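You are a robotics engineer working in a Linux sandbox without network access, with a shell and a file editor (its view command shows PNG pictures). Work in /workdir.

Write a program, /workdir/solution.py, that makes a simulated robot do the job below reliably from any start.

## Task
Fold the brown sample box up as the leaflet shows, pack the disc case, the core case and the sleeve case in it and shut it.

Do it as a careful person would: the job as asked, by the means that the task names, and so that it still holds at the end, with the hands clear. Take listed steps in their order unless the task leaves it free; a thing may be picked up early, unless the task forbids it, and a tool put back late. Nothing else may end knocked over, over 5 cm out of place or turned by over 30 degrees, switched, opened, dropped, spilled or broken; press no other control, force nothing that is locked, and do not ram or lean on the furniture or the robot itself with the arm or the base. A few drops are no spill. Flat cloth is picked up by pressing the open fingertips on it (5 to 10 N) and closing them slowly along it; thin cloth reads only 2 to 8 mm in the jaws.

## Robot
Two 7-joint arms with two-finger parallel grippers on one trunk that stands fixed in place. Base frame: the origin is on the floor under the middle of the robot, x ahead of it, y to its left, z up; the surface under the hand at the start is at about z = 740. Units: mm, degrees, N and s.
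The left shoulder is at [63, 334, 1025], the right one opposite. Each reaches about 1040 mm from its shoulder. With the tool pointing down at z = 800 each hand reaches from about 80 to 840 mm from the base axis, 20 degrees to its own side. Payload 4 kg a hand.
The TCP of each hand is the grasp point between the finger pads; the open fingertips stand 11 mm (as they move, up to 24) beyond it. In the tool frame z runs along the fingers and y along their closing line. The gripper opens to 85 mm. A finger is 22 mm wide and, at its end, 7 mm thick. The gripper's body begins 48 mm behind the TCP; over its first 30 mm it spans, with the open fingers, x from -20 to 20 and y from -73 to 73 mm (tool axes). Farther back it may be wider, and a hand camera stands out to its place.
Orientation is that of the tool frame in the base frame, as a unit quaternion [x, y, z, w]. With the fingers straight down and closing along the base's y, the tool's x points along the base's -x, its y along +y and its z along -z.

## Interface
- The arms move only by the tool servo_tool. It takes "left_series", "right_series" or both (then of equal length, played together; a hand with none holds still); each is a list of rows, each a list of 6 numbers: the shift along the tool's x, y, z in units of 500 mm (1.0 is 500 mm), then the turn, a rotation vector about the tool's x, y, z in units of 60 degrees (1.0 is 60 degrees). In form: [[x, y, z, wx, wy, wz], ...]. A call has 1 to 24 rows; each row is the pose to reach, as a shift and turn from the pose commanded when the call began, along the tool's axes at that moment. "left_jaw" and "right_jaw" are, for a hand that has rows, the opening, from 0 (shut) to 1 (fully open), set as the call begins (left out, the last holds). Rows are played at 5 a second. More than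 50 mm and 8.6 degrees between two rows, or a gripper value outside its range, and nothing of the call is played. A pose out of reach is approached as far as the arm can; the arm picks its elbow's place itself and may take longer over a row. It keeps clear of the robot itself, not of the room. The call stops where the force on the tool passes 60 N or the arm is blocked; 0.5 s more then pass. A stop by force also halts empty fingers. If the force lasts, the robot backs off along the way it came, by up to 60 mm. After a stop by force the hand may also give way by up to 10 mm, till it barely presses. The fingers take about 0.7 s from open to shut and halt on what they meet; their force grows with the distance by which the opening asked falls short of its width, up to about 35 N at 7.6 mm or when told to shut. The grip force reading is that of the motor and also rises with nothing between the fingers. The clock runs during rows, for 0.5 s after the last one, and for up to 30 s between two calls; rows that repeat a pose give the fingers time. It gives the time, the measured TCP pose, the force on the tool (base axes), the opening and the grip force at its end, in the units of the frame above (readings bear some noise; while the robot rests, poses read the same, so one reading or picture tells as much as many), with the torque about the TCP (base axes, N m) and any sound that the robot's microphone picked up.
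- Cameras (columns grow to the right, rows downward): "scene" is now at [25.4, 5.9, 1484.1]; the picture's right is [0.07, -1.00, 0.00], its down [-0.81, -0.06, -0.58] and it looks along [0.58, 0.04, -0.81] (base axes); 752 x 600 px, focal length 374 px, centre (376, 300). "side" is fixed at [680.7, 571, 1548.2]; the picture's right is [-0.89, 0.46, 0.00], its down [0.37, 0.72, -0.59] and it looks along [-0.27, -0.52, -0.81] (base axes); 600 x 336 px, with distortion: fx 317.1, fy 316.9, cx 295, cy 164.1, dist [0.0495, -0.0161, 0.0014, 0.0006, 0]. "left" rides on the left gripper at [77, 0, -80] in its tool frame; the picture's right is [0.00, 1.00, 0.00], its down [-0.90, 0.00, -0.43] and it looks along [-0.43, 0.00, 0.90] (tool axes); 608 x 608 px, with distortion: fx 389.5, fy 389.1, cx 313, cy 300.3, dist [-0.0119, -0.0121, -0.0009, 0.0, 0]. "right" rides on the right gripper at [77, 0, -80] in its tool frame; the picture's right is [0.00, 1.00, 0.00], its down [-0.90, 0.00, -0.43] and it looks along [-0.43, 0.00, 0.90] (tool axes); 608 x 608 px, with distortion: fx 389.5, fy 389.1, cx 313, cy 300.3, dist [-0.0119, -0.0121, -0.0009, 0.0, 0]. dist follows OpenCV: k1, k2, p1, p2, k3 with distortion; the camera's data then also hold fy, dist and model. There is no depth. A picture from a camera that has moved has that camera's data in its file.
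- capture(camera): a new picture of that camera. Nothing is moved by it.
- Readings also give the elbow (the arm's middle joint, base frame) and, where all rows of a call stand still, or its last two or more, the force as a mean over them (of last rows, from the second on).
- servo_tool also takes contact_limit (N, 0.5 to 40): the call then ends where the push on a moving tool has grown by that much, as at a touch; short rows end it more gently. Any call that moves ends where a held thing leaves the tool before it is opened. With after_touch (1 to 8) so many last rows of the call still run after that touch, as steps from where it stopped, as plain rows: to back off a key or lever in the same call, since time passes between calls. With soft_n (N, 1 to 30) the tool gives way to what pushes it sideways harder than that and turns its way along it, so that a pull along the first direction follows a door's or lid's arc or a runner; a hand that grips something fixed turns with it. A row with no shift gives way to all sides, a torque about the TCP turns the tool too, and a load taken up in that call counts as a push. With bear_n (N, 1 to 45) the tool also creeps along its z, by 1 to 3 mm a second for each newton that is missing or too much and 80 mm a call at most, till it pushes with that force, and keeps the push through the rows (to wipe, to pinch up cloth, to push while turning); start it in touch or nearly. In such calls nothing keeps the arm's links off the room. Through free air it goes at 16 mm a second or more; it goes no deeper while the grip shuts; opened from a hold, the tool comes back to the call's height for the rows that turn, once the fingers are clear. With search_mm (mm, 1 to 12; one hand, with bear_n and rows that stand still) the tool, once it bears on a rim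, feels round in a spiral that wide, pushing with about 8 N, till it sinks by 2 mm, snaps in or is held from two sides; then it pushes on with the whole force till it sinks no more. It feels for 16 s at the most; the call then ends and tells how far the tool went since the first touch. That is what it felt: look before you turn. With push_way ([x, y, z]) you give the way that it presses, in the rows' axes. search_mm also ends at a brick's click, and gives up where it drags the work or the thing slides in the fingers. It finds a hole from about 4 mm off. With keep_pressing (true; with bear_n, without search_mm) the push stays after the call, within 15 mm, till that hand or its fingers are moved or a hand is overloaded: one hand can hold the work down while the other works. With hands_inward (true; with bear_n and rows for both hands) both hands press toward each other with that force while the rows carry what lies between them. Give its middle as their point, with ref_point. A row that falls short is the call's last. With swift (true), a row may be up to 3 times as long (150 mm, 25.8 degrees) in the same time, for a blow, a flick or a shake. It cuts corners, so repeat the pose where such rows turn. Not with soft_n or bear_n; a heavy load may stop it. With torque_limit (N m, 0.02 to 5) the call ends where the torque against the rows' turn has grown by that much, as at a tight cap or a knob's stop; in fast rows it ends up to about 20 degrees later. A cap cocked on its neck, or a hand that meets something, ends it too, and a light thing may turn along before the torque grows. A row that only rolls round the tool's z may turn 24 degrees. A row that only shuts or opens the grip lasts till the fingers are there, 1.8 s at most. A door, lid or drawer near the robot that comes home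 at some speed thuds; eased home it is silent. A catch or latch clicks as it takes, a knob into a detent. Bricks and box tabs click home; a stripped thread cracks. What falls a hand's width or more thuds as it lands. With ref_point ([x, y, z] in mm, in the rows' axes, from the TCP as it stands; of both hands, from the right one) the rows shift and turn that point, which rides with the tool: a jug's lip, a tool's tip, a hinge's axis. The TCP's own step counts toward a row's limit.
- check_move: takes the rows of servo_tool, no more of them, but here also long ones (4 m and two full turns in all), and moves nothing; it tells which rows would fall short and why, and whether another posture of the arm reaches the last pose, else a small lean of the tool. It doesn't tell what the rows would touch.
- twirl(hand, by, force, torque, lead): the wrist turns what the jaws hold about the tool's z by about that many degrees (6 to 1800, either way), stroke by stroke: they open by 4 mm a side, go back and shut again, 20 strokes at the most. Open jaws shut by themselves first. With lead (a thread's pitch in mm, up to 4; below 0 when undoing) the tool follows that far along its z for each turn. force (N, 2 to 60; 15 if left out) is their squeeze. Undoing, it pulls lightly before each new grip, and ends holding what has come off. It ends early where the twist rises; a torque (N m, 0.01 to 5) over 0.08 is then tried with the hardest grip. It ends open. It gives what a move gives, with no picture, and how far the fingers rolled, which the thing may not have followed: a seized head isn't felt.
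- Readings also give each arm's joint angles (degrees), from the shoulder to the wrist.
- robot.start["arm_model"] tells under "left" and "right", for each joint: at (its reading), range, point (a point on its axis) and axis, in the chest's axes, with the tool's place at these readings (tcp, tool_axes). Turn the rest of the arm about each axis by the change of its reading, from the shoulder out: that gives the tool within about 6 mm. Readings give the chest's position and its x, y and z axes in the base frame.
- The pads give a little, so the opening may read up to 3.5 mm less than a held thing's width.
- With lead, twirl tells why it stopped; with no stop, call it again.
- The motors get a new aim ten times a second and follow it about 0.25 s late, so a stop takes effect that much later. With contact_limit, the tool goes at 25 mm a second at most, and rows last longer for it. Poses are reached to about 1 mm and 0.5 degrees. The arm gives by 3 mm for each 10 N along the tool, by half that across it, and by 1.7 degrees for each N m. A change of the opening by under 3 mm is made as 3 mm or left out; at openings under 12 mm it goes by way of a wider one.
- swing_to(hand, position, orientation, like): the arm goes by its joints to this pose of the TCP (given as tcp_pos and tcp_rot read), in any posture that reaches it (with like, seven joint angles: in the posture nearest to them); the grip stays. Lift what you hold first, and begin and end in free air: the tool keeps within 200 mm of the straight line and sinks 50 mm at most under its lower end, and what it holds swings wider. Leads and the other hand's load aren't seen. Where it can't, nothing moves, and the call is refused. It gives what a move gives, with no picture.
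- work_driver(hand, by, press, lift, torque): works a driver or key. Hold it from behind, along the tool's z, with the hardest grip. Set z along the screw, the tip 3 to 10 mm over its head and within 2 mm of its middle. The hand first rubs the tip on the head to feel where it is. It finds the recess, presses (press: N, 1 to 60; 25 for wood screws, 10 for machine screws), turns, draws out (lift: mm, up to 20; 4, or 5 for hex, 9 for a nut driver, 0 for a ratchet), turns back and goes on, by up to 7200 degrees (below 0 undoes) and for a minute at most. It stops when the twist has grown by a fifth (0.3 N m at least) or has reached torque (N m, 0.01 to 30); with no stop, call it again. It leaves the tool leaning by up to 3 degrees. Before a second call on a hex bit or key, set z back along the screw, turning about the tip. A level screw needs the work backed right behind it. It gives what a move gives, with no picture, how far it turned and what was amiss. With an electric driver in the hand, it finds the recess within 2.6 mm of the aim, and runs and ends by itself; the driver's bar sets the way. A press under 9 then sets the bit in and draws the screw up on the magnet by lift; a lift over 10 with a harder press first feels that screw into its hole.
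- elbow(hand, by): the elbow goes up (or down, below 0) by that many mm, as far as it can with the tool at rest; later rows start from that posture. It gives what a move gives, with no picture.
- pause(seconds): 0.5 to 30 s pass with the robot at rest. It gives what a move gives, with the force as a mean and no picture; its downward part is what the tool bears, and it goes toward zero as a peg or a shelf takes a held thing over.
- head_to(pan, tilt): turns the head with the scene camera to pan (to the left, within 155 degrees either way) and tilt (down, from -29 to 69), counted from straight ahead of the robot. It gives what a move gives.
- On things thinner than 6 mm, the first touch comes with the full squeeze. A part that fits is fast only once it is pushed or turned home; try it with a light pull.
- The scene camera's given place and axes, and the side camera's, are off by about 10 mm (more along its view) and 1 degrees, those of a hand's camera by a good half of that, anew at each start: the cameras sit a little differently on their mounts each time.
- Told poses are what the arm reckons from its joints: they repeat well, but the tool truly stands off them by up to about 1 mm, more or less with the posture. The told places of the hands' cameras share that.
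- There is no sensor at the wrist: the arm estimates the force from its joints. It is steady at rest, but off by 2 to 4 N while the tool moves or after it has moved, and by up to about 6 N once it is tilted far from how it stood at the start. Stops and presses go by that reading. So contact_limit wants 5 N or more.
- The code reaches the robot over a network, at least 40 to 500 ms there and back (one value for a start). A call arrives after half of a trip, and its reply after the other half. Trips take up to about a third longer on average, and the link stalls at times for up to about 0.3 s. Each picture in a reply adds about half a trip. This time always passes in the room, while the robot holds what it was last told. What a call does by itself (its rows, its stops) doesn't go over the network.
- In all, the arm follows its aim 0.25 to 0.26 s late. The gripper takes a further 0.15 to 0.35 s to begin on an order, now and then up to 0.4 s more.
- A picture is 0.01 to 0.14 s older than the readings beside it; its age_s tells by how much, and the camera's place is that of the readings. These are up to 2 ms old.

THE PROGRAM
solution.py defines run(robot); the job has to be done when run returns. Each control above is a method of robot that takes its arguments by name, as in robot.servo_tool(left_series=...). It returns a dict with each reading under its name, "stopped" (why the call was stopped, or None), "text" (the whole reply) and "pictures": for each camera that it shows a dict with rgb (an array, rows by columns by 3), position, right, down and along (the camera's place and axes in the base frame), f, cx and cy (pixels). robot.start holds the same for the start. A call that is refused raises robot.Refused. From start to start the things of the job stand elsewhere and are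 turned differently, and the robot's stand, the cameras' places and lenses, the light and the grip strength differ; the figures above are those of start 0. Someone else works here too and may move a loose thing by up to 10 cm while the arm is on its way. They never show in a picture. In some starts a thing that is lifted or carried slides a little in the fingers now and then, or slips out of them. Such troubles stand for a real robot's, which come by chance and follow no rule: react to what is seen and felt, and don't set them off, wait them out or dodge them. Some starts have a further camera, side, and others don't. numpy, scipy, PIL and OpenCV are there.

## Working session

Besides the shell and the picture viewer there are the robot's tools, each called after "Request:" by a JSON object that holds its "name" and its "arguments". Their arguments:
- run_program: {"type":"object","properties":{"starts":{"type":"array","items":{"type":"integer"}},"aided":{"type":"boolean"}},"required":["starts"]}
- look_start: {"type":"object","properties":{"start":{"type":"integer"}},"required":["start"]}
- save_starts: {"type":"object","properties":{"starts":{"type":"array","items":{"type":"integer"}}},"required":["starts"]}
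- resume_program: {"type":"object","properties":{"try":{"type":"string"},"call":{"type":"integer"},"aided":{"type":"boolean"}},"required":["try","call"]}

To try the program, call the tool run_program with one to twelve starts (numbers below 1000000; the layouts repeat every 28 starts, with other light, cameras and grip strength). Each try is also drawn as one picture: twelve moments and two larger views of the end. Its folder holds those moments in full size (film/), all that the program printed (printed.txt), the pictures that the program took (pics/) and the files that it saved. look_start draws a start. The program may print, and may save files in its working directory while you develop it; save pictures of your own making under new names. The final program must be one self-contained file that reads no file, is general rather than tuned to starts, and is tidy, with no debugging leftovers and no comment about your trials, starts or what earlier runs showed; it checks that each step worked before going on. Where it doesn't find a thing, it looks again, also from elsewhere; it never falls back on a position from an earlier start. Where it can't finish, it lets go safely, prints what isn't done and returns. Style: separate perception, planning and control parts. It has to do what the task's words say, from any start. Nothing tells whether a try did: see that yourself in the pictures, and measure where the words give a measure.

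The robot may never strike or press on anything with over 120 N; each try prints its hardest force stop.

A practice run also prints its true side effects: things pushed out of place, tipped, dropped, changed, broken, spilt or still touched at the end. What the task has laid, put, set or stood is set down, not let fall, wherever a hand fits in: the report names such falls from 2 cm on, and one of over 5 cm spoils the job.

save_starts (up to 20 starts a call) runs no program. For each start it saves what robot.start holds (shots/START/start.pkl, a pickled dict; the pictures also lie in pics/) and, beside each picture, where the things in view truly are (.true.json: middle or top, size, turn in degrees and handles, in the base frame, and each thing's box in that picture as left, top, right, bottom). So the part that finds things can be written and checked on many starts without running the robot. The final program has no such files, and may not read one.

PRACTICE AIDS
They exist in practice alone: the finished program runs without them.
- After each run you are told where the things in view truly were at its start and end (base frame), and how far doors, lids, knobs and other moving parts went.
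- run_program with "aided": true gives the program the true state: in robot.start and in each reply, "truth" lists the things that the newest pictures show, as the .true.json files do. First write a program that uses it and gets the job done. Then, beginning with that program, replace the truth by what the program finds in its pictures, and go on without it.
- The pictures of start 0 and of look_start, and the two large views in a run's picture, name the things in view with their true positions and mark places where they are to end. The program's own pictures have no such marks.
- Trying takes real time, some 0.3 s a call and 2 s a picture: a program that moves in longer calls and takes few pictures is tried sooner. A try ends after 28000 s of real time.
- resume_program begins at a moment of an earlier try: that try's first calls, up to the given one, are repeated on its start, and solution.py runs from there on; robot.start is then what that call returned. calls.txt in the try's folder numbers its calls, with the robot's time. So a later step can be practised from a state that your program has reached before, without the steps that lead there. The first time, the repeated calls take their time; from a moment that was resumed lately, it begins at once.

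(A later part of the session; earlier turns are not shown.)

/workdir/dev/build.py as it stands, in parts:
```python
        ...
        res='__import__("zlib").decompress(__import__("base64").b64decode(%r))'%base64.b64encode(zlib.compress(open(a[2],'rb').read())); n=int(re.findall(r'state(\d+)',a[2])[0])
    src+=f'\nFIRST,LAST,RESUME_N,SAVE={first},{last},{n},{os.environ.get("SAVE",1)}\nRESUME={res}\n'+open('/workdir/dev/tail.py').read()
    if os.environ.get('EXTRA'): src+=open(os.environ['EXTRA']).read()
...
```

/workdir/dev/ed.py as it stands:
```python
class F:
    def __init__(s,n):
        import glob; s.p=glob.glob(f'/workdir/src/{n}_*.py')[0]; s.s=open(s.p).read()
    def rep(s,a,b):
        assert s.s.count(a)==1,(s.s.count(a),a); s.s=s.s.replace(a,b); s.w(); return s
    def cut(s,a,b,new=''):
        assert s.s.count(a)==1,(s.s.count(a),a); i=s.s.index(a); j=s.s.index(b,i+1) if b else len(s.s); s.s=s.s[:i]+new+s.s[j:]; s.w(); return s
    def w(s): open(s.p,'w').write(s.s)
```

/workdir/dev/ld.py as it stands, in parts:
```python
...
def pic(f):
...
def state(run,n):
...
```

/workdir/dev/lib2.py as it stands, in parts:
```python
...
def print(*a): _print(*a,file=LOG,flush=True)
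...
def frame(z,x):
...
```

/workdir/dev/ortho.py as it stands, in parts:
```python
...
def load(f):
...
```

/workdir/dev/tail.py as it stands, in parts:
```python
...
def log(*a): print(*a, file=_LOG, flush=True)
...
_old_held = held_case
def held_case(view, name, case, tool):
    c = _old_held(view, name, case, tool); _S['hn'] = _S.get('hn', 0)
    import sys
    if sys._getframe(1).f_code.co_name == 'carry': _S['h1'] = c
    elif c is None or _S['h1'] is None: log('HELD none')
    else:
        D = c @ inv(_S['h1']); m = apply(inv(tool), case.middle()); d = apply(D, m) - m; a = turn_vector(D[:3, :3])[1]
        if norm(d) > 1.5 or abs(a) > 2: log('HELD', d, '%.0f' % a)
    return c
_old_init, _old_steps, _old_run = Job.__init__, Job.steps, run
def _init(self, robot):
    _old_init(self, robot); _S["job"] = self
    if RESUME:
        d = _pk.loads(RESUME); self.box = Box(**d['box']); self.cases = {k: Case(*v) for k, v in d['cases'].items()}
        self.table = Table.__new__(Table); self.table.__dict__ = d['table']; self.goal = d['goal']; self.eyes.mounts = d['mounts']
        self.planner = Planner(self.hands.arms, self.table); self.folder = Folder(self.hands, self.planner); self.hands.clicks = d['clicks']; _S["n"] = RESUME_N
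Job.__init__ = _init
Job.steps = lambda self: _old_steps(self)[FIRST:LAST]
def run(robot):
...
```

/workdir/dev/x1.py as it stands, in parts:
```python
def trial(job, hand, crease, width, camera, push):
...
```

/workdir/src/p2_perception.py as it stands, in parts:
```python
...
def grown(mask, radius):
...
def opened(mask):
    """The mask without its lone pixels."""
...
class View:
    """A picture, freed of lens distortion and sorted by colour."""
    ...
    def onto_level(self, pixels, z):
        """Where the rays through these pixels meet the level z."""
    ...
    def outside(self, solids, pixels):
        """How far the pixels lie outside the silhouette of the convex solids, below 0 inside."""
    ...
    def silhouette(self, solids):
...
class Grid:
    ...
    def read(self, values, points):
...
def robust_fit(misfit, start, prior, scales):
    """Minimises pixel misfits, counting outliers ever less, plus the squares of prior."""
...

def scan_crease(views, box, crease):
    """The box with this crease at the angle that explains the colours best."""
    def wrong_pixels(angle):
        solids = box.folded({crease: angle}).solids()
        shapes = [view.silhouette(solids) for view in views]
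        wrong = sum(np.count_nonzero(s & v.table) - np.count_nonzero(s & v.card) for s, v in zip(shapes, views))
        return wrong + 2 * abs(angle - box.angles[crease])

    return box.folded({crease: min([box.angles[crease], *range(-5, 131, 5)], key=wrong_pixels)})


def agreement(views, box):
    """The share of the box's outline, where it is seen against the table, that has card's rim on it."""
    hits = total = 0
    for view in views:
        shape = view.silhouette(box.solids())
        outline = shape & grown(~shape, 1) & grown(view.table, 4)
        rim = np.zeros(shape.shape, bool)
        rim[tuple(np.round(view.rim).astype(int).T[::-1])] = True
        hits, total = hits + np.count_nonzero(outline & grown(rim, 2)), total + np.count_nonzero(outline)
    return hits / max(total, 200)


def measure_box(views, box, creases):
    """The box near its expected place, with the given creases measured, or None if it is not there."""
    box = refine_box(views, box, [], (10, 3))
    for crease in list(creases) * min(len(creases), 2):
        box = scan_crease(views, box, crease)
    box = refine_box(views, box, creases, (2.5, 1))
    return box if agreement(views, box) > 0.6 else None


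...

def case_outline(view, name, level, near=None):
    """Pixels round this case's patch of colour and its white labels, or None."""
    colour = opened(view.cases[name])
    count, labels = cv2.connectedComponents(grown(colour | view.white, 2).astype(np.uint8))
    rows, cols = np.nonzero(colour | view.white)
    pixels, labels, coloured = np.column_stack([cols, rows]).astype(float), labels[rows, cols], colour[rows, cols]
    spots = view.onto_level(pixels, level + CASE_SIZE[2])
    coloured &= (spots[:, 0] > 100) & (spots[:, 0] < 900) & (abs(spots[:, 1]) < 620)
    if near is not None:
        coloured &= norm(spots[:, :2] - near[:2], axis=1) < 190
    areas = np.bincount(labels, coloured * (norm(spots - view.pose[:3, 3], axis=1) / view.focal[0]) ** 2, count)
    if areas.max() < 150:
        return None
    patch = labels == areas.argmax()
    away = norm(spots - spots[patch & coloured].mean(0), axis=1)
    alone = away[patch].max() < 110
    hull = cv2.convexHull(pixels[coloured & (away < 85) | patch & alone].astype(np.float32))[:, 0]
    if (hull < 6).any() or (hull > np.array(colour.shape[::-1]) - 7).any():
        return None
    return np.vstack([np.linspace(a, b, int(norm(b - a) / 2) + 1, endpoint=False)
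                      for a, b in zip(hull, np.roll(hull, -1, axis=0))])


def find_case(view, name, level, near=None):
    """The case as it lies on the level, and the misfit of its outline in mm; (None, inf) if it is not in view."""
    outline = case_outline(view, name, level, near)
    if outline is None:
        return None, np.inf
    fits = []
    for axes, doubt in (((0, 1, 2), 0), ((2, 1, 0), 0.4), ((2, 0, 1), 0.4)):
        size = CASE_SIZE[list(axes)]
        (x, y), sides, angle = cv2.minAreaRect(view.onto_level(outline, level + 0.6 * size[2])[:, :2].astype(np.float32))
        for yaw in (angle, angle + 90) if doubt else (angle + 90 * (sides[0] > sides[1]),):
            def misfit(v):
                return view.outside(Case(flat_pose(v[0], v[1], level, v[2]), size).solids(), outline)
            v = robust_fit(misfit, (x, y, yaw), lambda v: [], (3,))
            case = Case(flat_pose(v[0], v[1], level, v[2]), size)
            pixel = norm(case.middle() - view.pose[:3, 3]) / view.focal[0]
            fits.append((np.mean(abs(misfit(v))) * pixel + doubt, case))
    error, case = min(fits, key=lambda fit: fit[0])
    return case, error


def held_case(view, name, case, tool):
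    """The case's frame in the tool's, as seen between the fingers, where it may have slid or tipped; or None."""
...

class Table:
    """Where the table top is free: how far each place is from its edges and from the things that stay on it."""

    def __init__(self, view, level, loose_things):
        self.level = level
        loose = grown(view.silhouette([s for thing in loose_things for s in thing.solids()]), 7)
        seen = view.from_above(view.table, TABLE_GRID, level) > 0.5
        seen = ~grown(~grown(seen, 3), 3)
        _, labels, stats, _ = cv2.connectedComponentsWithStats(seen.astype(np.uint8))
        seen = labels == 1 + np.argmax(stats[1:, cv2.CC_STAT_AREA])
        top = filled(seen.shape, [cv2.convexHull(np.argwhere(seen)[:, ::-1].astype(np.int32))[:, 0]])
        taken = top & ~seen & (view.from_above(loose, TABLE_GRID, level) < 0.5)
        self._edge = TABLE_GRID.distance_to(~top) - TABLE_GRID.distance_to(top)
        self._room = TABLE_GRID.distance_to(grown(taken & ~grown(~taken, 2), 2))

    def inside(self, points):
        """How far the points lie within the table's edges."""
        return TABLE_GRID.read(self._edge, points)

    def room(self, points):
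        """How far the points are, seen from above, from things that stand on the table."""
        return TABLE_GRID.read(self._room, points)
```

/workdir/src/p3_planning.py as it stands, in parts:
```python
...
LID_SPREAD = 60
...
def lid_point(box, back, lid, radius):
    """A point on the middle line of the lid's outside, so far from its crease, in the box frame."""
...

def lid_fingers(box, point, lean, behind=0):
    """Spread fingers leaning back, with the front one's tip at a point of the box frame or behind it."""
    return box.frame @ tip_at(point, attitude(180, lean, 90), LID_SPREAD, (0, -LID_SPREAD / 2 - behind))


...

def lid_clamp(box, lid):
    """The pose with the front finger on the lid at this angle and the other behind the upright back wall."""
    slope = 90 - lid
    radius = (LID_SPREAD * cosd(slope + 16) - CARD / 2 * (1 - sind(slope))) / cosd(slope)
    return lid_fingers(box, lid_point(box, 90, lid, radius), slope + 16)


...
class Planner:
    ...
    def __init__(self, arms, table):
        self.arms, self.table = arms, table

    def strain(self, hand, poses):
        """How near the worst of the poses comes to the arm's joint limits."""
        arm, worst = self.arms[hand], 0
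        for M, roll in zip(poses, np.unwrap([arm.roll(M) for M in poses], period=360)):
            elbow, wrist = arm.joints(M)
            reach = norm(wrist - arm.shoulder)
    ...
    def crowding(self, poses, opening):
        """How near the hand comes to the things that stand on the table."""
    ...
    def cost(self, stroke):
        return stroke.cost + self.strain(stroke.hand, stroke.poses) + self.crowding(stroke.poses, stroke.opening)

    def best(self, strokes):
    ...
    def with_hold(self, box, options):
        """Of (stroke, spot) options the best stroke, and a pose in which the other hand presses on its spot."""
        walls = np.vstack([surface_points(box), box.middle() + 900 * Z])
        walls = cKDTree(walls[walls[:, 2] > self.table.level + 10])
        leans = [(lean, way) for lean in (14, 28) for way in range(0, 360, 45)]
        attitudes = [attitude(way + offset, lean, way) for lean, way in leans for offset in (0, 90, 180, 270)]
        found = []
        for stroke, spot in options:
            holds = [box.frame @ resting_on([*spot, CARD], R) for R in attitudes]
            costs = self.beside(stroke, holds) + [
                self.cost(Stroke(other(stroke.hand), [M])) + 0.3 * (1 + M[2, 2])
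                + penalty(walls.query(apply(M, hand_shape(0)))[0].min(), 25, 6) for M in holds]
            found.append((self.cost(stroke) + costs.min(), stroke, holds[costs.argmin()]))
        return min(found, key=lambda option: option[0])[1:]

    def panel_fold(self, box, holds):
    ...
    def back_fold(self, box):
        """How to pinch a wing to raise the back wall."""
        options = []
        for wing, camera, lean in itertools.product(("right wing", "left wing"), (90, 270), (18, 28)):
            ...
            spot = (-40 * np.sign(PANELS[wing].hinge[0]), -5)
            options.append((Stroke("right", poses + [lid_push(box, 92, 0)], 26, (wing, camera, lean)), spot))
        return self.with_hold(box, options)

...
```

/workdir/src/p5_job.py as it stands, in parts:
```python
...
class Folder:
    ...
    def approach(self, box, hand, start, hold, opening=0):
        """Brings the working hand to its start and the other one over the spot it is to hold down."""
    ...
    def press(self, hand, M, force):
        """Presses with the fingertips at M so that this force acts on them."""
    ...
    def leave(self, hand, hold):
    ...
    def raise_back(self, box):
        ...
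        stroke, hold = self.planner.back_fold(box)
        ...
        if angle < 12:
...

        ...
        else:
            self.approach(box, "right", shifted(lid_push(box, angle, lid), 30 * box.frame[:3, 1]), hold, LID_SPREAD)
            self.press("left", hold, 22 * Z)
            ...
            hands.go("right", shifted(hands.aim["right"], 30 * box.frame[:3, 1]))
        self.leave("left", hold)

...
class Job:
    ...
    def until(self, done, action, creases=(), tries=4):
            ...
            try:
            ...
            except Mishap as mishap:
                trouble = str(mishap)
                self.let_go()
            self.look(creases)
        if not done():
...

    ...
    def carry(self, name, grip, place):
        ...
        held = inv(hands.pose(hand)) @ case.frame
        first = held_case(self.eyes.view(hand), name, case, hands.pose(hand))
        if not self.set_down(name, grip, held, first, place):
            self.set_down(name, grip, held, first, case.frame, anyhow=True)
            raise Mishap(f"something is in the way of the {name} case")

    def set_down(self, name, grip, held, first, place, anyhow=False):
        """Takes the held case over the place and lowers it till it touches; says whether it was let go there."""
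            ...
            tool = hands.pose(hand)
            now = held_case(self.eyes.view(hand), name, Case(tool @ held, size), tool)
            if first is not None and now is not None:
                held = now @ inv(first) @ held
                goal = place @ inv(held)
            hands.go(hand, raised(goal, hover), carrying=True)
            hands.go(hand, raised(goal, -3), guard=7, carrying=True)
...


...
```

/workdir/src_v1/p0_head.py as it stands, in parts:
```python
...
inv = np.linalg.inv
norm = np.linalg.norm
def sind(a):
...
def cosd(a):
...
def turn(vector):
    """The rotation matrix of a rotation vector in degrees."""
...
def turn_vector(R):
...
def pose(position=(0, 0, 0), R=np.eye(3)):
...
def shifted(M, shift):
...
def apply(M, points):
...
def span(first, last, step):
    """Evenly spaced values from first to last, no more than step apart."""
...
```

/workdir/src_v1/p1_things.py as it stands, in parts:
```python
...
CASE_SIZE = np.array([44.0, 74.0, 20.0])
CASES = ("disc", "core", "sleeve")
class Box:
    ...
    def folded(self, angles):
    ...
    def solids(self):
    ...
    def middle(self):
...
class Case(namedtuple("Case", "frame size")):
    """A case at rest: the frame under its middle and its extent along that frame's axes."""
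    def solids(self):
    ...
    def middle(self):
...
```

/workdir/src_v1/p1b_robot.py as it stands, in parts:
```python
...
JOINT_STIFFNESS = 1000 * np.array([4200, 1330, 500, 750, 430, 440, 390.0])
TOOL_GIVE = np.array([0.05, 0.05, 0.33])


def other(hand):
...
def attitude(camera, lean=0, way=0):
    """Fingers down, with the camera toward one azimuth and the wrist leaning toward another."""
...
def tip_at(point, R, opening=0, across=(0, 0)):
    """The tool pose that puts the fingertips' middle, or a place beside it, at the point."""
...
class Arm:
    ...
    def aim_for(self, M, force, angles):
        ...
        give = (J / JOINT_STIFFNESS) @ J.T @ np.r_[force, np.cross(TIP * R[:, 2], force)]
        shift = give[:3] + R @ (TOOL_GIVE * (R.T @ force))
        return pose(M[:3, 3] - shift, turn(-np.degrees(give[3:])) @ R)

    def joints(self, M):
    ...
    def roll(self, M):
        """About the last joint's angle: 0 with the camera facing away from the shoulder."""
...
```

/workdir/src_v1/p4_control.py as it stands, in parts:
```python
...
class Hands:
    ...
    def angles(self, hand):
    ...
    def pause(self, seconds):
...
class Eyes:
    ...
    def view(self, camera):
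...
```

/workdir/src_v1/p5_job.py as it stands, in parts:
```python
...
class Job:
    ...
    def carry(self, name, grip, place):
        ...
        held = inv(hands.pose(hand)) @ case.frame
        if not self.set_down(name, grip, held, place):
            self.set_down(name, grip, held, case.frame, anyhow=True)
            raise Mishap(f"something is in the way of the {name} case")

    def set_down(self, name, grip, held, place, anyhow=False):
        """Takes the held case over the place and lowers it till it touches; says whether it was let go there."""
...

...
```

View /workdir/pics/m.png

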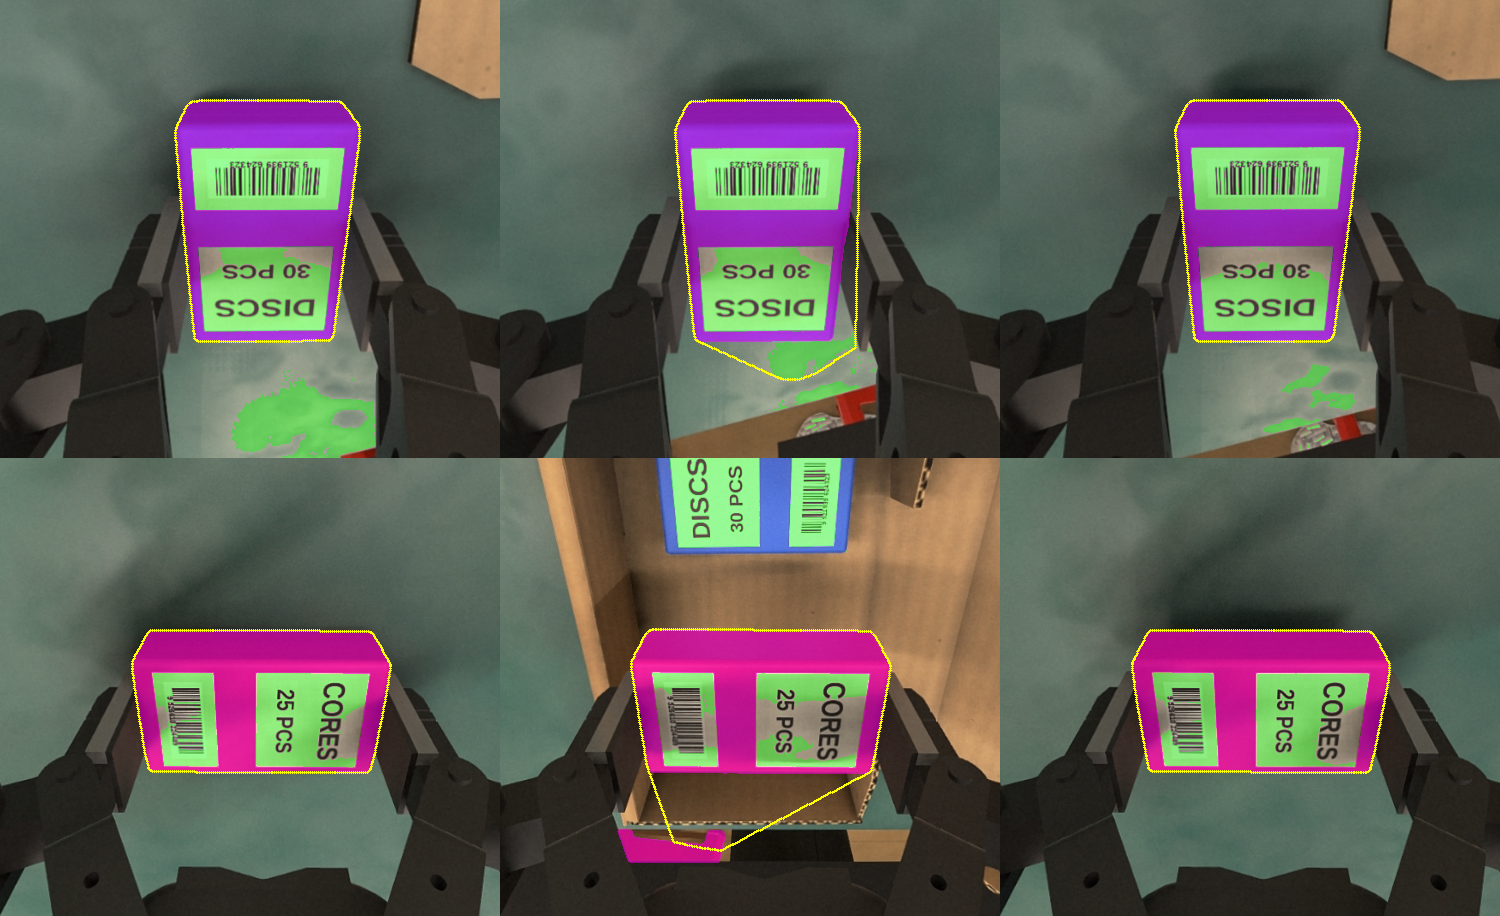

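```bash
cd /workdir && python3 - <<'E'
exec(open('/workdir/dev/ed.py').read())
F('p2').cut("def case_outline(","def find_case(",'''def case_outline(view, name, level, near=None):
    """Pixels round this case's patch of colour, or None. From afar, its white labels count as part of it."""
    far = view.pose[2, 3] - level > 500
    colour = opened(view.cases[name])
    shown = colour | view.white & far
    count, labels = cv2.connectedComponents(grown(shown, 2).astype(np.uint8))
    rows, cols = np.nonzero(shown)
    pixels, labels, coloured = np.column_stack([cols, rows]).astype(float), labels[rows, cols], colour[rows, cols]
    spots = view.onto_level(pixels, level + CASE_SIZE[2])
    coloured &= (spots[:, 0] > 100) & (spots[:, 0] < 900) & (abs(spots[:, 1]) < 620)
    if near is not None:
        coloured &= norm(spots[:, :2] - near[:2], axis=1) < 190
    areas = np.bincount(labels, coloured * (norm(spots - view.pose[:3, 3], axis=1) / view.focal[0]) ** 2, count)
    if areas.max() < 150:
        return None
    patch = labels == areas.argmax()
    if far:
        away = norm(spots - spots[patch & coloured].mean(0), axis=1)
        patch = coloured & (away < 85) | patch & (away[patch].max() < 110)
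    hull = cv2.convexHull(pixels[patch].astype(np.float32))[:, 0]
    if (hull < 6).any() or (hull > np.array(colour.shape[::-1]) - 7).any():
        return None
    return np.vstack([np.linspace(a, b, int(norm(b - a) / 2) + 1, endpoint=False)
                      for a, b in zip(hull, np.roll(hull, -1, axis=0))])


''')
E
cat > dev/t8.py <<'E'
exec(open('dev/ld.py').read())
# single-picture fit of held cases: tool pose from camera pose
CAM=pose([77,0,-80],np.column_stack([[0,1,0],[-0.9,0,-0.43],[-0.43,0,0.9]])); 
for run in sys.argv[1:]:
    st=state(run,13); out=[]
    for f in sorted(glob.glob(f'runs/{run}/pics/*_[lr]*.png'))[6:]:
        d=json.load(open(f[:-4]+'.json'))
        if d['position'][2]>740+215: continue
        h=f.split('_')[-1][:-4]; v=View(pic(f),st['mounts'][h]); 
        R=Rotation.from_matrix(v.told[:3,:3]@CAM[:3,:3].T).as_matrix(); tool=pose(v.told[:3,3]-R@CAM[:3,3],R)
        if tool[2,2]>-0.999: continue
        name=max(CASES,key=lambda n:v.cases[n][240:480,200:420].sum()); wide=v.cases[name][280:330].any(0).sum()>220
        w=74 if wide else 44
        case=Case(tool@inv(tip_at([0,0,5],attitude(0 if wide else 90),w)),CASE_SIZE)
        D=held_case(v,name,case,tool)@inv(inv(tool)@case.frame); m=apply(inv(tool),case.middle())
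        out.append('%s%d %s %.0f'%(name[0],w,(apply(D,m)-m)[[0,2]],turn_vector(D[:3,:3])[1]))
    print(run,'; '.join(out))
E
python3 dev/t8.py 043_start0 043_start3 043_start6 043_start16; ls runs/043_start0/film
```

```text
043_start0 d44 [-0.7  1.9] 1; d44 [-0.6  1.9] 1; d44 [-0.6  1.8] 1; d44 [-0.5  1.4] 2; d44 [-0.5  1.5] 1; s44 [-1.7  2.5] 1; s44 [-1.5  2.5] 0
043_start3 c44 [-0.4  1.2] -1; c44 [-0.4  1.3] -1; d44 [25.4 31.1] 60; d74 [ 0.8 -1.2] 5; d74 [-0.9  5.1] 1; c44 [26.5 27. ] 61; c74 [-1.6  0.8] 1; c74 [-1.3  0.7] -1; c74 [-1.7  1.1] 1; c44 [24.6 35.9] 60; c74 [-0.9  1.6] 2; c74 [-0.8  1.5] -1; c74 [-0.9  1.8] 1; c44 [32.5 31.8] 77; c74 [-1.7  1.1] 2; c74 [-1.3  0.8] -1; c74 [-1.6  1.4] 1; c44 [27.5 28.9] 61; c74 [-1.6  0.7] 1; c74 [-1.3  6.5] -2; c74 [-1.7  6.9] 0; c44 [21.4 40.4] 58; c74 [-1.6  1.1] 2; c74 [-1.3  1.1] -1; c74 [-1.5  1.3] 1; c44 [32.7 16.7] 66; c74 [-2.3  1.5] 1; c74 [-2.2  1.3] -0; c74 [-2.1  2.5] -2
00_0s.png
01_14s.png
02_31s.png
03_48s.png
04_65s.png
05_81s.png
06_94s.png
07_115s.png
08_137s.png
09_162s.png
10_184s.png
11_204s.pngTraceback (most recent call last):
  File "/workdir/dev/t8.py", line 15, in <module>
    D=held_case(v,name,case,tool)@inv(inv(tool)@case.frame); m=apply(inv(tool),case.middle())
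      ~~~~~~~~~~~~~~~~~~~~~~~~~~~^~~~~~~~~~~~~~~~~~~~~~~~~~
ValueError: matmul: Input operand 0 does not have enough dimensions (has 0, gufunc core with signature (n?,k),(k,m?)->(n?,m?) requires 1)
```

```bash
cd /workdir && python3 - <<'E'
exec(open('/workdir/dev/ed.py').read())
F('p2').cut("def held_case(","class Table:",'''def held_case(view, name, case, tool):
    """The case's frame in the tool's, as it is seen between the fingers, where it may have slid or tipped."""
    outline = case_outline(view, name, case.frame[2, 3] + case.size[2] - CASE_SIZE[2], case.middle())
    middle, held = apply(inv(tool), case.middle()), inv(tool) @ case.frame

    def slid(v):
        return pose(middle + v[0] * X + v[1] * Z, turn(v[2] * Y)) @ pose(-middle) @ held

    def misfit(v):
        return view.outside(Case(tool @ slid(v), case.size).solids(), outline)

    if outline is None:
        return held
    slide = robust_fit(misfit, np.zeros(3), lambda v: v * 0.3, (20, 3))
    return slid(slide * (abs(slide) > [3, 4, 6])) if np.mean(abs(misfit(slide))) < 7 else held


''')
f=F('p5')
f.rep('''        first = held_case(self.eyes.view(hand), name, case, hands.pose(hand))
        if not self.set_down(name, grip, held, first, place):
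            self.set_down(name, grip, held, first, case.frame, anyhow=True)
''','''        if not self.set_down(name, grip, held, place):
            self.set_down(name, grip, held, case.frame, anyhow=True)
''')
f.rep("def set_down(self, name, grip, held, first, place, anyhow=False):","def set_down(self, name, grip, held, place, anyhow=False):")
f.rep('''            now = held_case(self.eyes.view(hand), name, Case(tool @ held, size), tool)
            if first is not None and now is not None:
                held = now @ inv(first) @ held
                goal = place @ inv(held)
''','''            held = held_case(self.eyes.view(hand), name, Case(tool @ held, size), tool)
            goal = place @ inv(held)
''')
s=open('dev/tail.py').read()
i=s.index("def held_case(view, name, case, tool):"); j=s.index("_old_init, _old_steps")
s=s[:i]+'''def held_case(view, name, case, tool):
    c = _old_held(view, name, case, tool)
    D = c @ inv(inv(tool) @ case.frame); m = apply(inv(tool), case.middle()); d = apply(D, m) - m; a = turn_vector(D[:3, :3])[1]
    if norm(d) > 1.5 or abs(a) > 2: log('HELD', d[[0, 2]], '%.0f' % a)
    return c
'''+s[j:]
open('dev/tail.py','w').write(s)
E
cat > solution.py <<'E'
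def run(robot):
    r=robot.start
    for k in r:
        if k.startswith(('left_','right_')): print(k,r[k])
    for rows in ([[0,0,0.04,0,0,0]],[[0,0,0.1,0,0,0]]):
        print(robot.check_move(right_series=rows)['text'])
    print(robot.check_move(right_series=[[0,0,0.04,0,0,0]],left_series=[[0,0,0.0,0,0,0]]))
    robot.capture(camera='scene')
    r=robot.servo_tool(right_series=[[0,0,0.01*i,0,0,0] for i in range(1,7)]); print(r['text'])
    robot.capture(camera='side')
E
```

```text
(no output)
```

Request:
{"name": "resume_program", "arguments": {"try": "043_start0", "call": 67}}

```text
start 0: the program ran to its end; ended at 112 s after 6 calls; force stops 0; side effects: sam box is still touched; picture: runs/044_start0/film.png
truly, at the start (base frame, mm): brown sample box middle [555.0, 137.0, 741.0], turned 159.0 degrees; disc case middle [445.0, 342.0, 750.0], turned 67.0 degrees; brown sample box inside top [554.0, 135.0, 743.0], turned 159.0 degrees; core case middle [683.0, 338.0, 750.0], turned 27.0 degrees; sleeve case middle [471.0, -199.0, 750.0], turned -52.0 degrees; brown sample box lid flap middle [471.0, -79.0, 741.0], turned to 0.0 degrees (shut 90.0, open 0.0); brown sample box left lid wing middle [601.0, -54.0, 741.0], turned to 0.0 degrees (shut 90.0, open 0.0); brown sample box lid middle [498.0, -12.0, 741.0], turned to -0.0 degrees (shut 90.0, open 0.0); brown sample box left back ear middle [639.0, 17.0, 741.0], turned to 0.0 degrees (shut 90.0, open 0.0); brown sample box back wall middle [525.0, 60.0, 741.0], turned to -0.0 degrees (shut 90.0, open 0.0); brown sample box right lid wing middle [392.0, 27.0, 741.0], turned to 0.0 degrees (shut 90.0, open 0.0); brown sample box right front ear middle [472.0, 259.0, 741.0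], turned to -0.0 degrees (shut 90.0, open 0.0); brown sample box inner wall middle [602.0, 258.0, 741.0], turned to 0.0 degrees (shut 90.0, open 0.0); brown sample box left side middle [669.0, 93.0, 741.0], turned to 0.0 degrees (shut 90.0, open 0.0); brown sample box wall top middle [593.0, 236.0, 741.0], turned to -0.0 degrees (shut 90.0, open 0.0); brown sample box right back ear middle [412.0, 105.0, 741.0], turned to 0.0 degrees (shut 90.0, open 0.0)
truly, at the end (base frame, mm): brown sample box middle [555.0, 137.0, 741.0], turned 159.0 degrees; disc case middle [430.0, 367.0, 750.0], turned 68.0 degrees; brown sample box inside top [554.0, 135.0, 743.0], turned 159.0 degrees; core case middle [683.0, 338.0, 750.0], turned 27.0 degrees; sleeve case middle [524.0, -287.0, 750.0], turned -52.0 degrees; brown sample box right side middle [441.0, 181.0, 741.0], turned to 0.0 degrees (shut 90.0, open 0.0); brown sample box left side middle [669.0, 93.0, 741.0], turned to 0.0 degrees (shut 90.0, open 0.0); brown sample box back wall middle [525.0, 60.0, 741.0], turned to 0.0 degrees (shut 90.0, open 0.0); brown sample box right back ear middle [412.0, 105.0, 741.0], turned to 0.0 degrees (shut 90.0, open 0.0); brown sample box right front ear middle [472.0, 259.0, 742.0], turned to -0.0 degrees (shut 90.0, open 0.0); brown sample box left back ear middle [639.0, 17.0, 741.0], turned to 0.0 degrees (shut 90.0, open 0.0); brown sample box front wall middle [585.0, 214.0, 741.0], turned to 0.0 degrees (shut 90.0, open 0.0); brown sample box left front ear middle [699.0, 171.0, 742.0], turned to 0.0 degrees (shut 90.0, open 0.0); brown sample box wall top middle [593.0, 236.0, 742.0], turned to -0.0 degrees (shut 90.0, open 0.0); brown sample box inner wall middle [602.0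, 258.0, 742.0], turned to -0.0 degrees (shut 90.0, open 0.0); brown sample box lid middle [498.0, -11.0, 742.0], turned to -0.0 degrees (shut 90.0, open 0.0)
truly, parts that move: brown sample box lid flap turns from 90 (shut) to 0 (open) degrees: 0 at the start, 0 to 0 on the way, 0 at the end; brown sample box left lid wing turns from 90 (shut) to 0 (open) degrees: 0 at the start, 0 to 0 on the way, 0 at the end; brown sample box lid turns from 90 (shut) to 0 (open) degrees: -0 at the start, -0 to -0 on the way, -0 at the end; brown sample box left back ear turns from 90 (shut) to 0 (open) degrees: 0 at the start, 0 to 0 on the way, 0 at the end; brown sample box back wall turns from 90 (shut) to 0 (open) degrees: -0 at the start, -0 to -0 on the way, 0 at the end; brown sample box right lid wing turns from 90 (shut) to 0 (open) degrees: 0 at the start, 0 to 0 on the way, 0 at the end; brown sample box right front ear turns from 90 (shut) to 0 (open) degrees: -0 at the start, -0 to -0 on the way, -0 at the end; brown sample box inner wall turns from 90 (shut) to 0 (open) degrees: 0 at the start, 0 to 0 on the way, -0 at the end
left_tcp_pos [405.5, 195.0, 784.0]
left_tcp_rot [0.983, -0.185, -0.001, 0.0]
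left_contact_force [0.9, 0.2, 0.8]
left_torque [0.22, 0.09, -0.07]
left_opening 0.0
left_gripper_force 27.7
left_joint angles [32.8, 34.0, 16.1, 120.7, -19.4, 27.9, 19.3]
left_elbow [262.1, 207.2, 1373.0]
right_tcp_pos [606.4, 100.1, 784.6]
right_tcp_rot [0.815, -0.528, -0.2, -0.13]
right_contact_force [0.0, 1.5, 2.9]
right_torque [-0.33, 0.0, 0.1]
right_opening 0.0
right_gripper_force 27.9
right_joint angles [26.5, 67.2, 0.9, 46.9, -30.8, 68.0, -79.8]
right_elbow [410.0, -162.0, 1187.1]
every row is in reach
every row is in reach
{'stopped': None, 'text': 'every row is in reach', 'every row is in reach': '', 'pictures': {}}
time: 111.2
left_tcp_pos: [405.4, 195.0, 784.4]
left_tcp_rot: [0.983, -0.185, 0.0, 0.0]
left_contact_force: [0.9, 0.4, 0.9]
left_torque: [0.18, 0.09, -0.08]
left_opening: 0.0
left_gripper_force: 28.4
left_joint angles: [32.7, 33.9, 16.1, 120.7, -19.4, 27.8, 19.3]
left_elbow: [262.1, 207.2, 1373.0]
right_tcp_pos: [603.6, 110.5, 769.1]
right_tcp_rot: [0.815, -0.528, -0.197, -0.131]
right_contact_force: [-2.3, -6.2, 17.3]
right_torque: [-0.41, -0.1, 0.05]
right_opening: 0.0
right_gripper_force: 25.0
right_joint angles: [27.5, 68.6, 0.8, 46.8, -31.0, 66.1, -79.9]
right_elbow: [409.9, -154.1, 1178.0]
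right joints allow a turn about the tool's z of: [100.0, -280.0]
chest position: [-0.3, -0.2, 1024.8]
chest axes: [[1.0, 0.0, 0.0003], [0.0, 1.0, 0.0002], [-0.0003, -0.0002, 1.0]]
head pan, tilt: [0.1, 56.0]
```

```bash
cd /workdir && cat > solution.py <<'E'
import numpy as np
from scipy.spatial.transform import Rotation as Ro
def run(robot):
    r=robot.start; R=Ro.from_quat(r['right_tcp_rot']).as_matrix(); aim=np.array(r['right_tcp_pos'])
    def go(d,n=3):
        nonlocal aim
        aim=aim+d; s=list(R.T@d/500)+[0,0,0]
        r=robot.servo_tool(right_series=[[v*min((i+1)/n,1) for v in s] for i in range(n+3)])
        print((np.array(r['right_tcp_pos'])-aim).round(1),r['right_contact_force'],r['stopped']); return r['stopped']
    go(R[:,2]*19); go(np.array([0,0,-18.]))
    for i in range(9):
        if go(np.array([0,0,-3.])): break
E
cat runs/04[123]*/log.txt | awk '$1=="." && $4 ~ /^press/' | sed 's/.* e \[//; s/\] F \[/ /; s/\].*//' | awk '{printf "%.0f %d\n", sqrt($1*$1+$2*$2+$3*$3), $6}' | sort -n | uniq | tail -14 | tr '\n' ','
```

```text
27 42,27 44,28 41,28 42,29 43,30 40,30 43,31 39,31 41,32 42,42 5,42 6,43 7,44 4,
```

Request:
{"name": "resume_program", "arguments": {"try": "043_start0", "call": 67}}

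```text
start 0: the program ran to its end; ended at 127 s after 10 calls; force stops 1, the hardest at 61 N; side effects: sam box is still touched; picture: runs/045_start0/film.png
truly, at the start (base frame, mm): brown sample box middle [555.0, 137.0, 741.0], turned 159.0 degrees; disc case middle [445.0, 342.0, 750.0], turned 67.0 degrees; brown sample box inside top [554.0, 135.0, 743.0], turned 159.0 degrees; core case middle [683.0, 338.0, 750.0], turned 27.0 degrees; sleeve case middle [471.0, -199.0, 750.0], turned -52.0 degrees; brown sample box lid flap middle [471.0, -79.0, 741.0], turned to 0.0 degrees (shut 90.0, open 0.0); brown sample box left lid wing middle [601.0, -54.0, 741.0], turned to 0.0 degrees (shut 90.0, open 0.0); brown sample box lid middle [498.0, -12.0, 741.0], turned to -0.0 degrees (shut 90.0, open 0.0); brown sample box left back ear middle [639.0, 17.0, 741.0], turned to 0.0 degrees (shut 90.0, open 0.0); brown sample box back wall middle [525.0, 60.0, 741.0], turned to -0.0 degrees (shut 90.0, open 0.0); brown sample box right lid wing middle [392.0, 27.0, 741.0], turned to 0.0 degrees (shut 90.0, open 0.0); brown sample box right front ear middle [472.0, 259.0, 741.0], turned to -0.0 degrees (shut 90.0, open 0.0); brown sample box inner wall middle [602.0, 258.0, 741.0], turned to 0.0 degrees (shut 90.0, open 0.0); brown sample box left side middle [669.0, 93.0, 741.0], turned to 0.0 degrees (shut 90.0, open 0.0); brown sample box wall top middle [593.0, 236.0, 741.0], turned to -0.0 degrees (shut 90.0, open 0.0); brown sample box right back ear middle [412.0, 105.0, 741.0], turned to 0.0 degrees (shut 90.0, open 0.0)
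truly, at the end (base frame, mm): brown sample box middle [556.0, 138.0, 741.0], turned 159.0 degrees; disc case middle [430.0, 367.0, 750.0], turned 68.0 degrees; brown sample box inside top [555.0, 136.0, 743.0], turned 159.0 degrees; core case middle [683.0, 338.0, 750.0], turned 27.0 degrees; sleeve case middle [524.0, -287.0, 750.0], turned -52.0 degrees; brown sample box right side middle [442.0, 182.0, 742.0], turned to 0.1 degrees (shut 90.0, open 0.0); brown sample box left side middle [670.0, 94.0, 742.0], turned to 0.2 degrees (shut 90.0, open 0.0); brown sample box back wall middle [526.0, 61.0, 741.0], turned to 0.0 degrees (shut 90.0, open 0.0); brown sample box right back ear middle [413.0, 106.0, 742.0], turned to 0.1 degrees (shut 90.0, open 0.0); brown sample box left back ear middle [640.0, 18.0, 742.0], turned to 0.8 degrees (shut 90.0, open 0.0); brown sample box right front ear middle [473.0, 260.0, 742.0], turned to -0.0 degrees (shut 90.0, open 0.0); brown sample box front wall middle [586.0, 215.0, 742.0], turned to 0.0 degrees (shut 90.0, open 0.0); brown sample box left front ear middle [700.0, 172.0, 742.0], turned to 0.0 degrees (shut 90.0, open 0.0); brown sample box wall top middle [594.0, 237.0, 742.0], turned to -0.0 degrees (shut 90.0, open 0.0); brown sample box inner wall middle [603.0, 259.0, 742.0], turned to -0.0 degrees (shut 90.0, open 0.0); brown sample box lid middle [499.0, -11.0, 742.0], turned to -0.0 degrees (shut 90.0, open 0.0)
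truly, parts that move: brown sample box lid flap turns from 90 (shut) to 0 (open) degrees: 0 at the start, 0 to 0 on the way, 0 at the end; brown sample box left lid wing turns from 90 (shut) to 0 (open) degrees: 0 at the start, 0 to 0 on the way, 0 at the end; brown sample box lid turns from 90 (shut) to 0 (open) degrees: -0 at the start, -0 to -0 on the way, -0 at the end; brown sample box left back ear turns from 90 (shut) to 0 (open) degrees: 0 at the start, 0 to 0.8 on the way, 0.8 at the end; brown sample box back wall turns from 90 (shut) to 0 (open) degrees: -0 at the start, -0 to 0.2 on the way, 0 at the end; brown sample box right lid wing turns from 90 (shut) to 0 (open) degrees: 0 at the start, 0 to 0 on the way, 0 at the end; brown sample box right front ear turns from 90 (shut) to 0 (open) degrees: -0 at the start, -0 to -0 on the way, -0 at the end; brown sample box inner wall turns from 90 (shut) to 0 (open) degrees: 0 at the start, 0 to 0 on the way, -0 at the end
[0.7 0.7 1.8] [0.2, -1.3, 4.9] None
[ 0.5  0.6 18.9] [-8.2, -9.2, 29.1] None
[ 0.5  0.7 21.8] [-9.7, -10.5, 33.1] None
[ 0.6  0.8 24.8] [-11.4, -11.8, 37.1] None
[ 0.8  0.9 27.7] [-12.9, -13.3, 41.1] None
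[ 0.9  1.  30.7] [-14.4, -14.6, 45.0] None
[ 1.1  1.  33.9] [-15.9, -15.9, 48.9] None
[ 1.3  1.2 36.8] [-17.5, -17.3, 53.0] None
[ 1.4  1.3 39.8] [-18.6, -17.3, 56.5] None
[ 2.3  0.5 43.5] [-1.6, -1.4, 6.9] stopped in row 4 (right hand): the force on the tool passed its limit at 61 N (the readings are from after the stop); the commanded pose is now the measured one
```

```bash
cd /workdir && python3 - <<'E'
exec(open('/workdir/dev/ed.py').read())
F('p1b').rep('''        shift = give[:3] + R @ (TOOL_GIVE * (R.T @ force))
        return pose(M[:3, 3] - shift, turn(-np.degrees(give[3:])) @ R)
''','''        give[:3] += R @ (TOOL_GIVE * (R.T @ force))
        give *= MOST_GIVE / max(norm(give[:3]), MOST_GIVE)
        return pose(M[:3, 3] - give[:3], turn(-np.degrees(give[3:])) @ R)
''').rep("TOOL_GIVE = np.array([0.05, 0.05, 0.33])\n","TOOL_GIVE = np.array([0.05, 0.05, 0.33])\nMOST_GIVE = 35.0\n")
f=F('p2')
f.cut("def scan_crease(","def agreement(",'''def scan_creases(views, box, creases, step):
    """The box with these creases at the angles that explain the colours best."""
    def wrong_pixels(trial):
        solids = trial.solids()
        shapes = [view.silhouette(solids) for view in views]
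        wrong = sum(np.count_nonzero(s & v.table) - np.count_nonzero(s & v.card) for s, v in zip(shapes, views))
        return wrong + 2 * sum(abs(trial.angles[c] - box.angles[c]) for c in creases)

    grid = itertools.product(range(-5, 131, step), repeat=len(creases))
    return min([box, *(box.folded(dict(zip(creases, angles))) for angles in grid)], key=wrong_pixels)


''')
f.rep('''    for crease in list(creases) * min(len(creases), 2):
        box = scan_crease(views, box, crease)
''','''    if "lid" in creases:
        box = scan_creases(views, box, ["back wall", "lid"], 10)
    for crease in list(creases) * min(len(creases), 2):
        box = scan_creases(views, box, [crease], 5)
''')
f=F('p3')
f.cut("def lid_fingers(","def lid_clamp(",'''def lid_fingers(box, point, lean, behind=0, spread=LID_SPREAD):
    """Spread fingers leaning back, with the front one's tip at a point of the box frame or behind it."""
    return box.frame @ tip_at(point, attitude(180, lean, 90), spread, (0, -spread / 2 - behind))


def lid_push(box, back, lid, spread=LID_SPREAD):
    """The pose whose front finger holds the lid at these angles from behind."""
    slope, lean = back + lid, 40
    if slope <= 60:
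        under_edge = lid_point(box, back, lid, 114.6) - 15 * np.array([0, sind(lean), cosd(lean)])
        return lid_fingers(box, under_edge, lean, 13, spread)
    point = lid_point(box, back, lid, np.interp(slope, [70, 110, 140], [100, 85, 58]))
    return lid_fingers(box, point, lean, np.interp(slope, [60, 75, 135, 145], [11, 7, 6.5, 0]), spread)


''')
f.rep("poses + [lid_push(box, 92, 0)], 26","poses + [lid_push(box, 92, 0, 0)], 26")
f.rep('''        self.arms, self.table = arms, table
''','''        self.arms, self.table = arms, table
        self.chosen, self.shunned = [], []

    def shun_last(self):
        """Makes what was chosen last, which went wrong, a little less attractive from now on."""
        self.shunned, self.chosen = self.shunned + self.chosen, []
''')
f.rep('''        return stroke.cost + self.strain(stroke.hand, stroke.poses) + self.crowding(stroke.poses, stroke.opening)
''','''        failures = sum(hand == stroke.hand and np.allclose(M, stroke.poses[0], atol=[[0.1, 0.1, 0.1, 15]])
                       for hand, M in self.shunned)
        return (stroke.cost + 0.5 * failures + self.strain(stroke.hand, stroke.poses)
                + self.crowding(stroke.poses, stroke.opening))
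''')
f.rep('''        return min(found, key=lambda option: option[0])[1:]
''','''        _, stroke, hold = min(found, key=lambda option: option[0])
        self.chosen = [(stroke.hand, stroke.poses[0]), (other(stroke.hand), hold)]
        return stroke, hold
''')
f=F('p5')
f.cut('''            self.approach(box, "right", shifted(lid_push(box, angle, lid), 30''','''        self.leave("left", hold)''','''            def push(a):
                return lid_push(box, a, lid, 0)

            self.approach(box, "right", shifted(push(angle), 30 * box.frame[:3, 1]), hold)
            self.press("left", hold, 22 * Z)
            hands.go("right", [push(a) for a in span(angle, 93, 6)], step=10)
            hands.pause(8)
            hands.go("right", [push(a) for a in span(85, 35, 6)], step=15)
            hands.go("right", shifted(hands.aim["right"], 30 * box.frame[:3, 1]))
''')
f.rep('''                trouble = str(mishap)
''','''                trouble = str(mishap)
                self.planner.shun_last()
''')
E
python3 dev/build.py
```

```text
1783 lines
```

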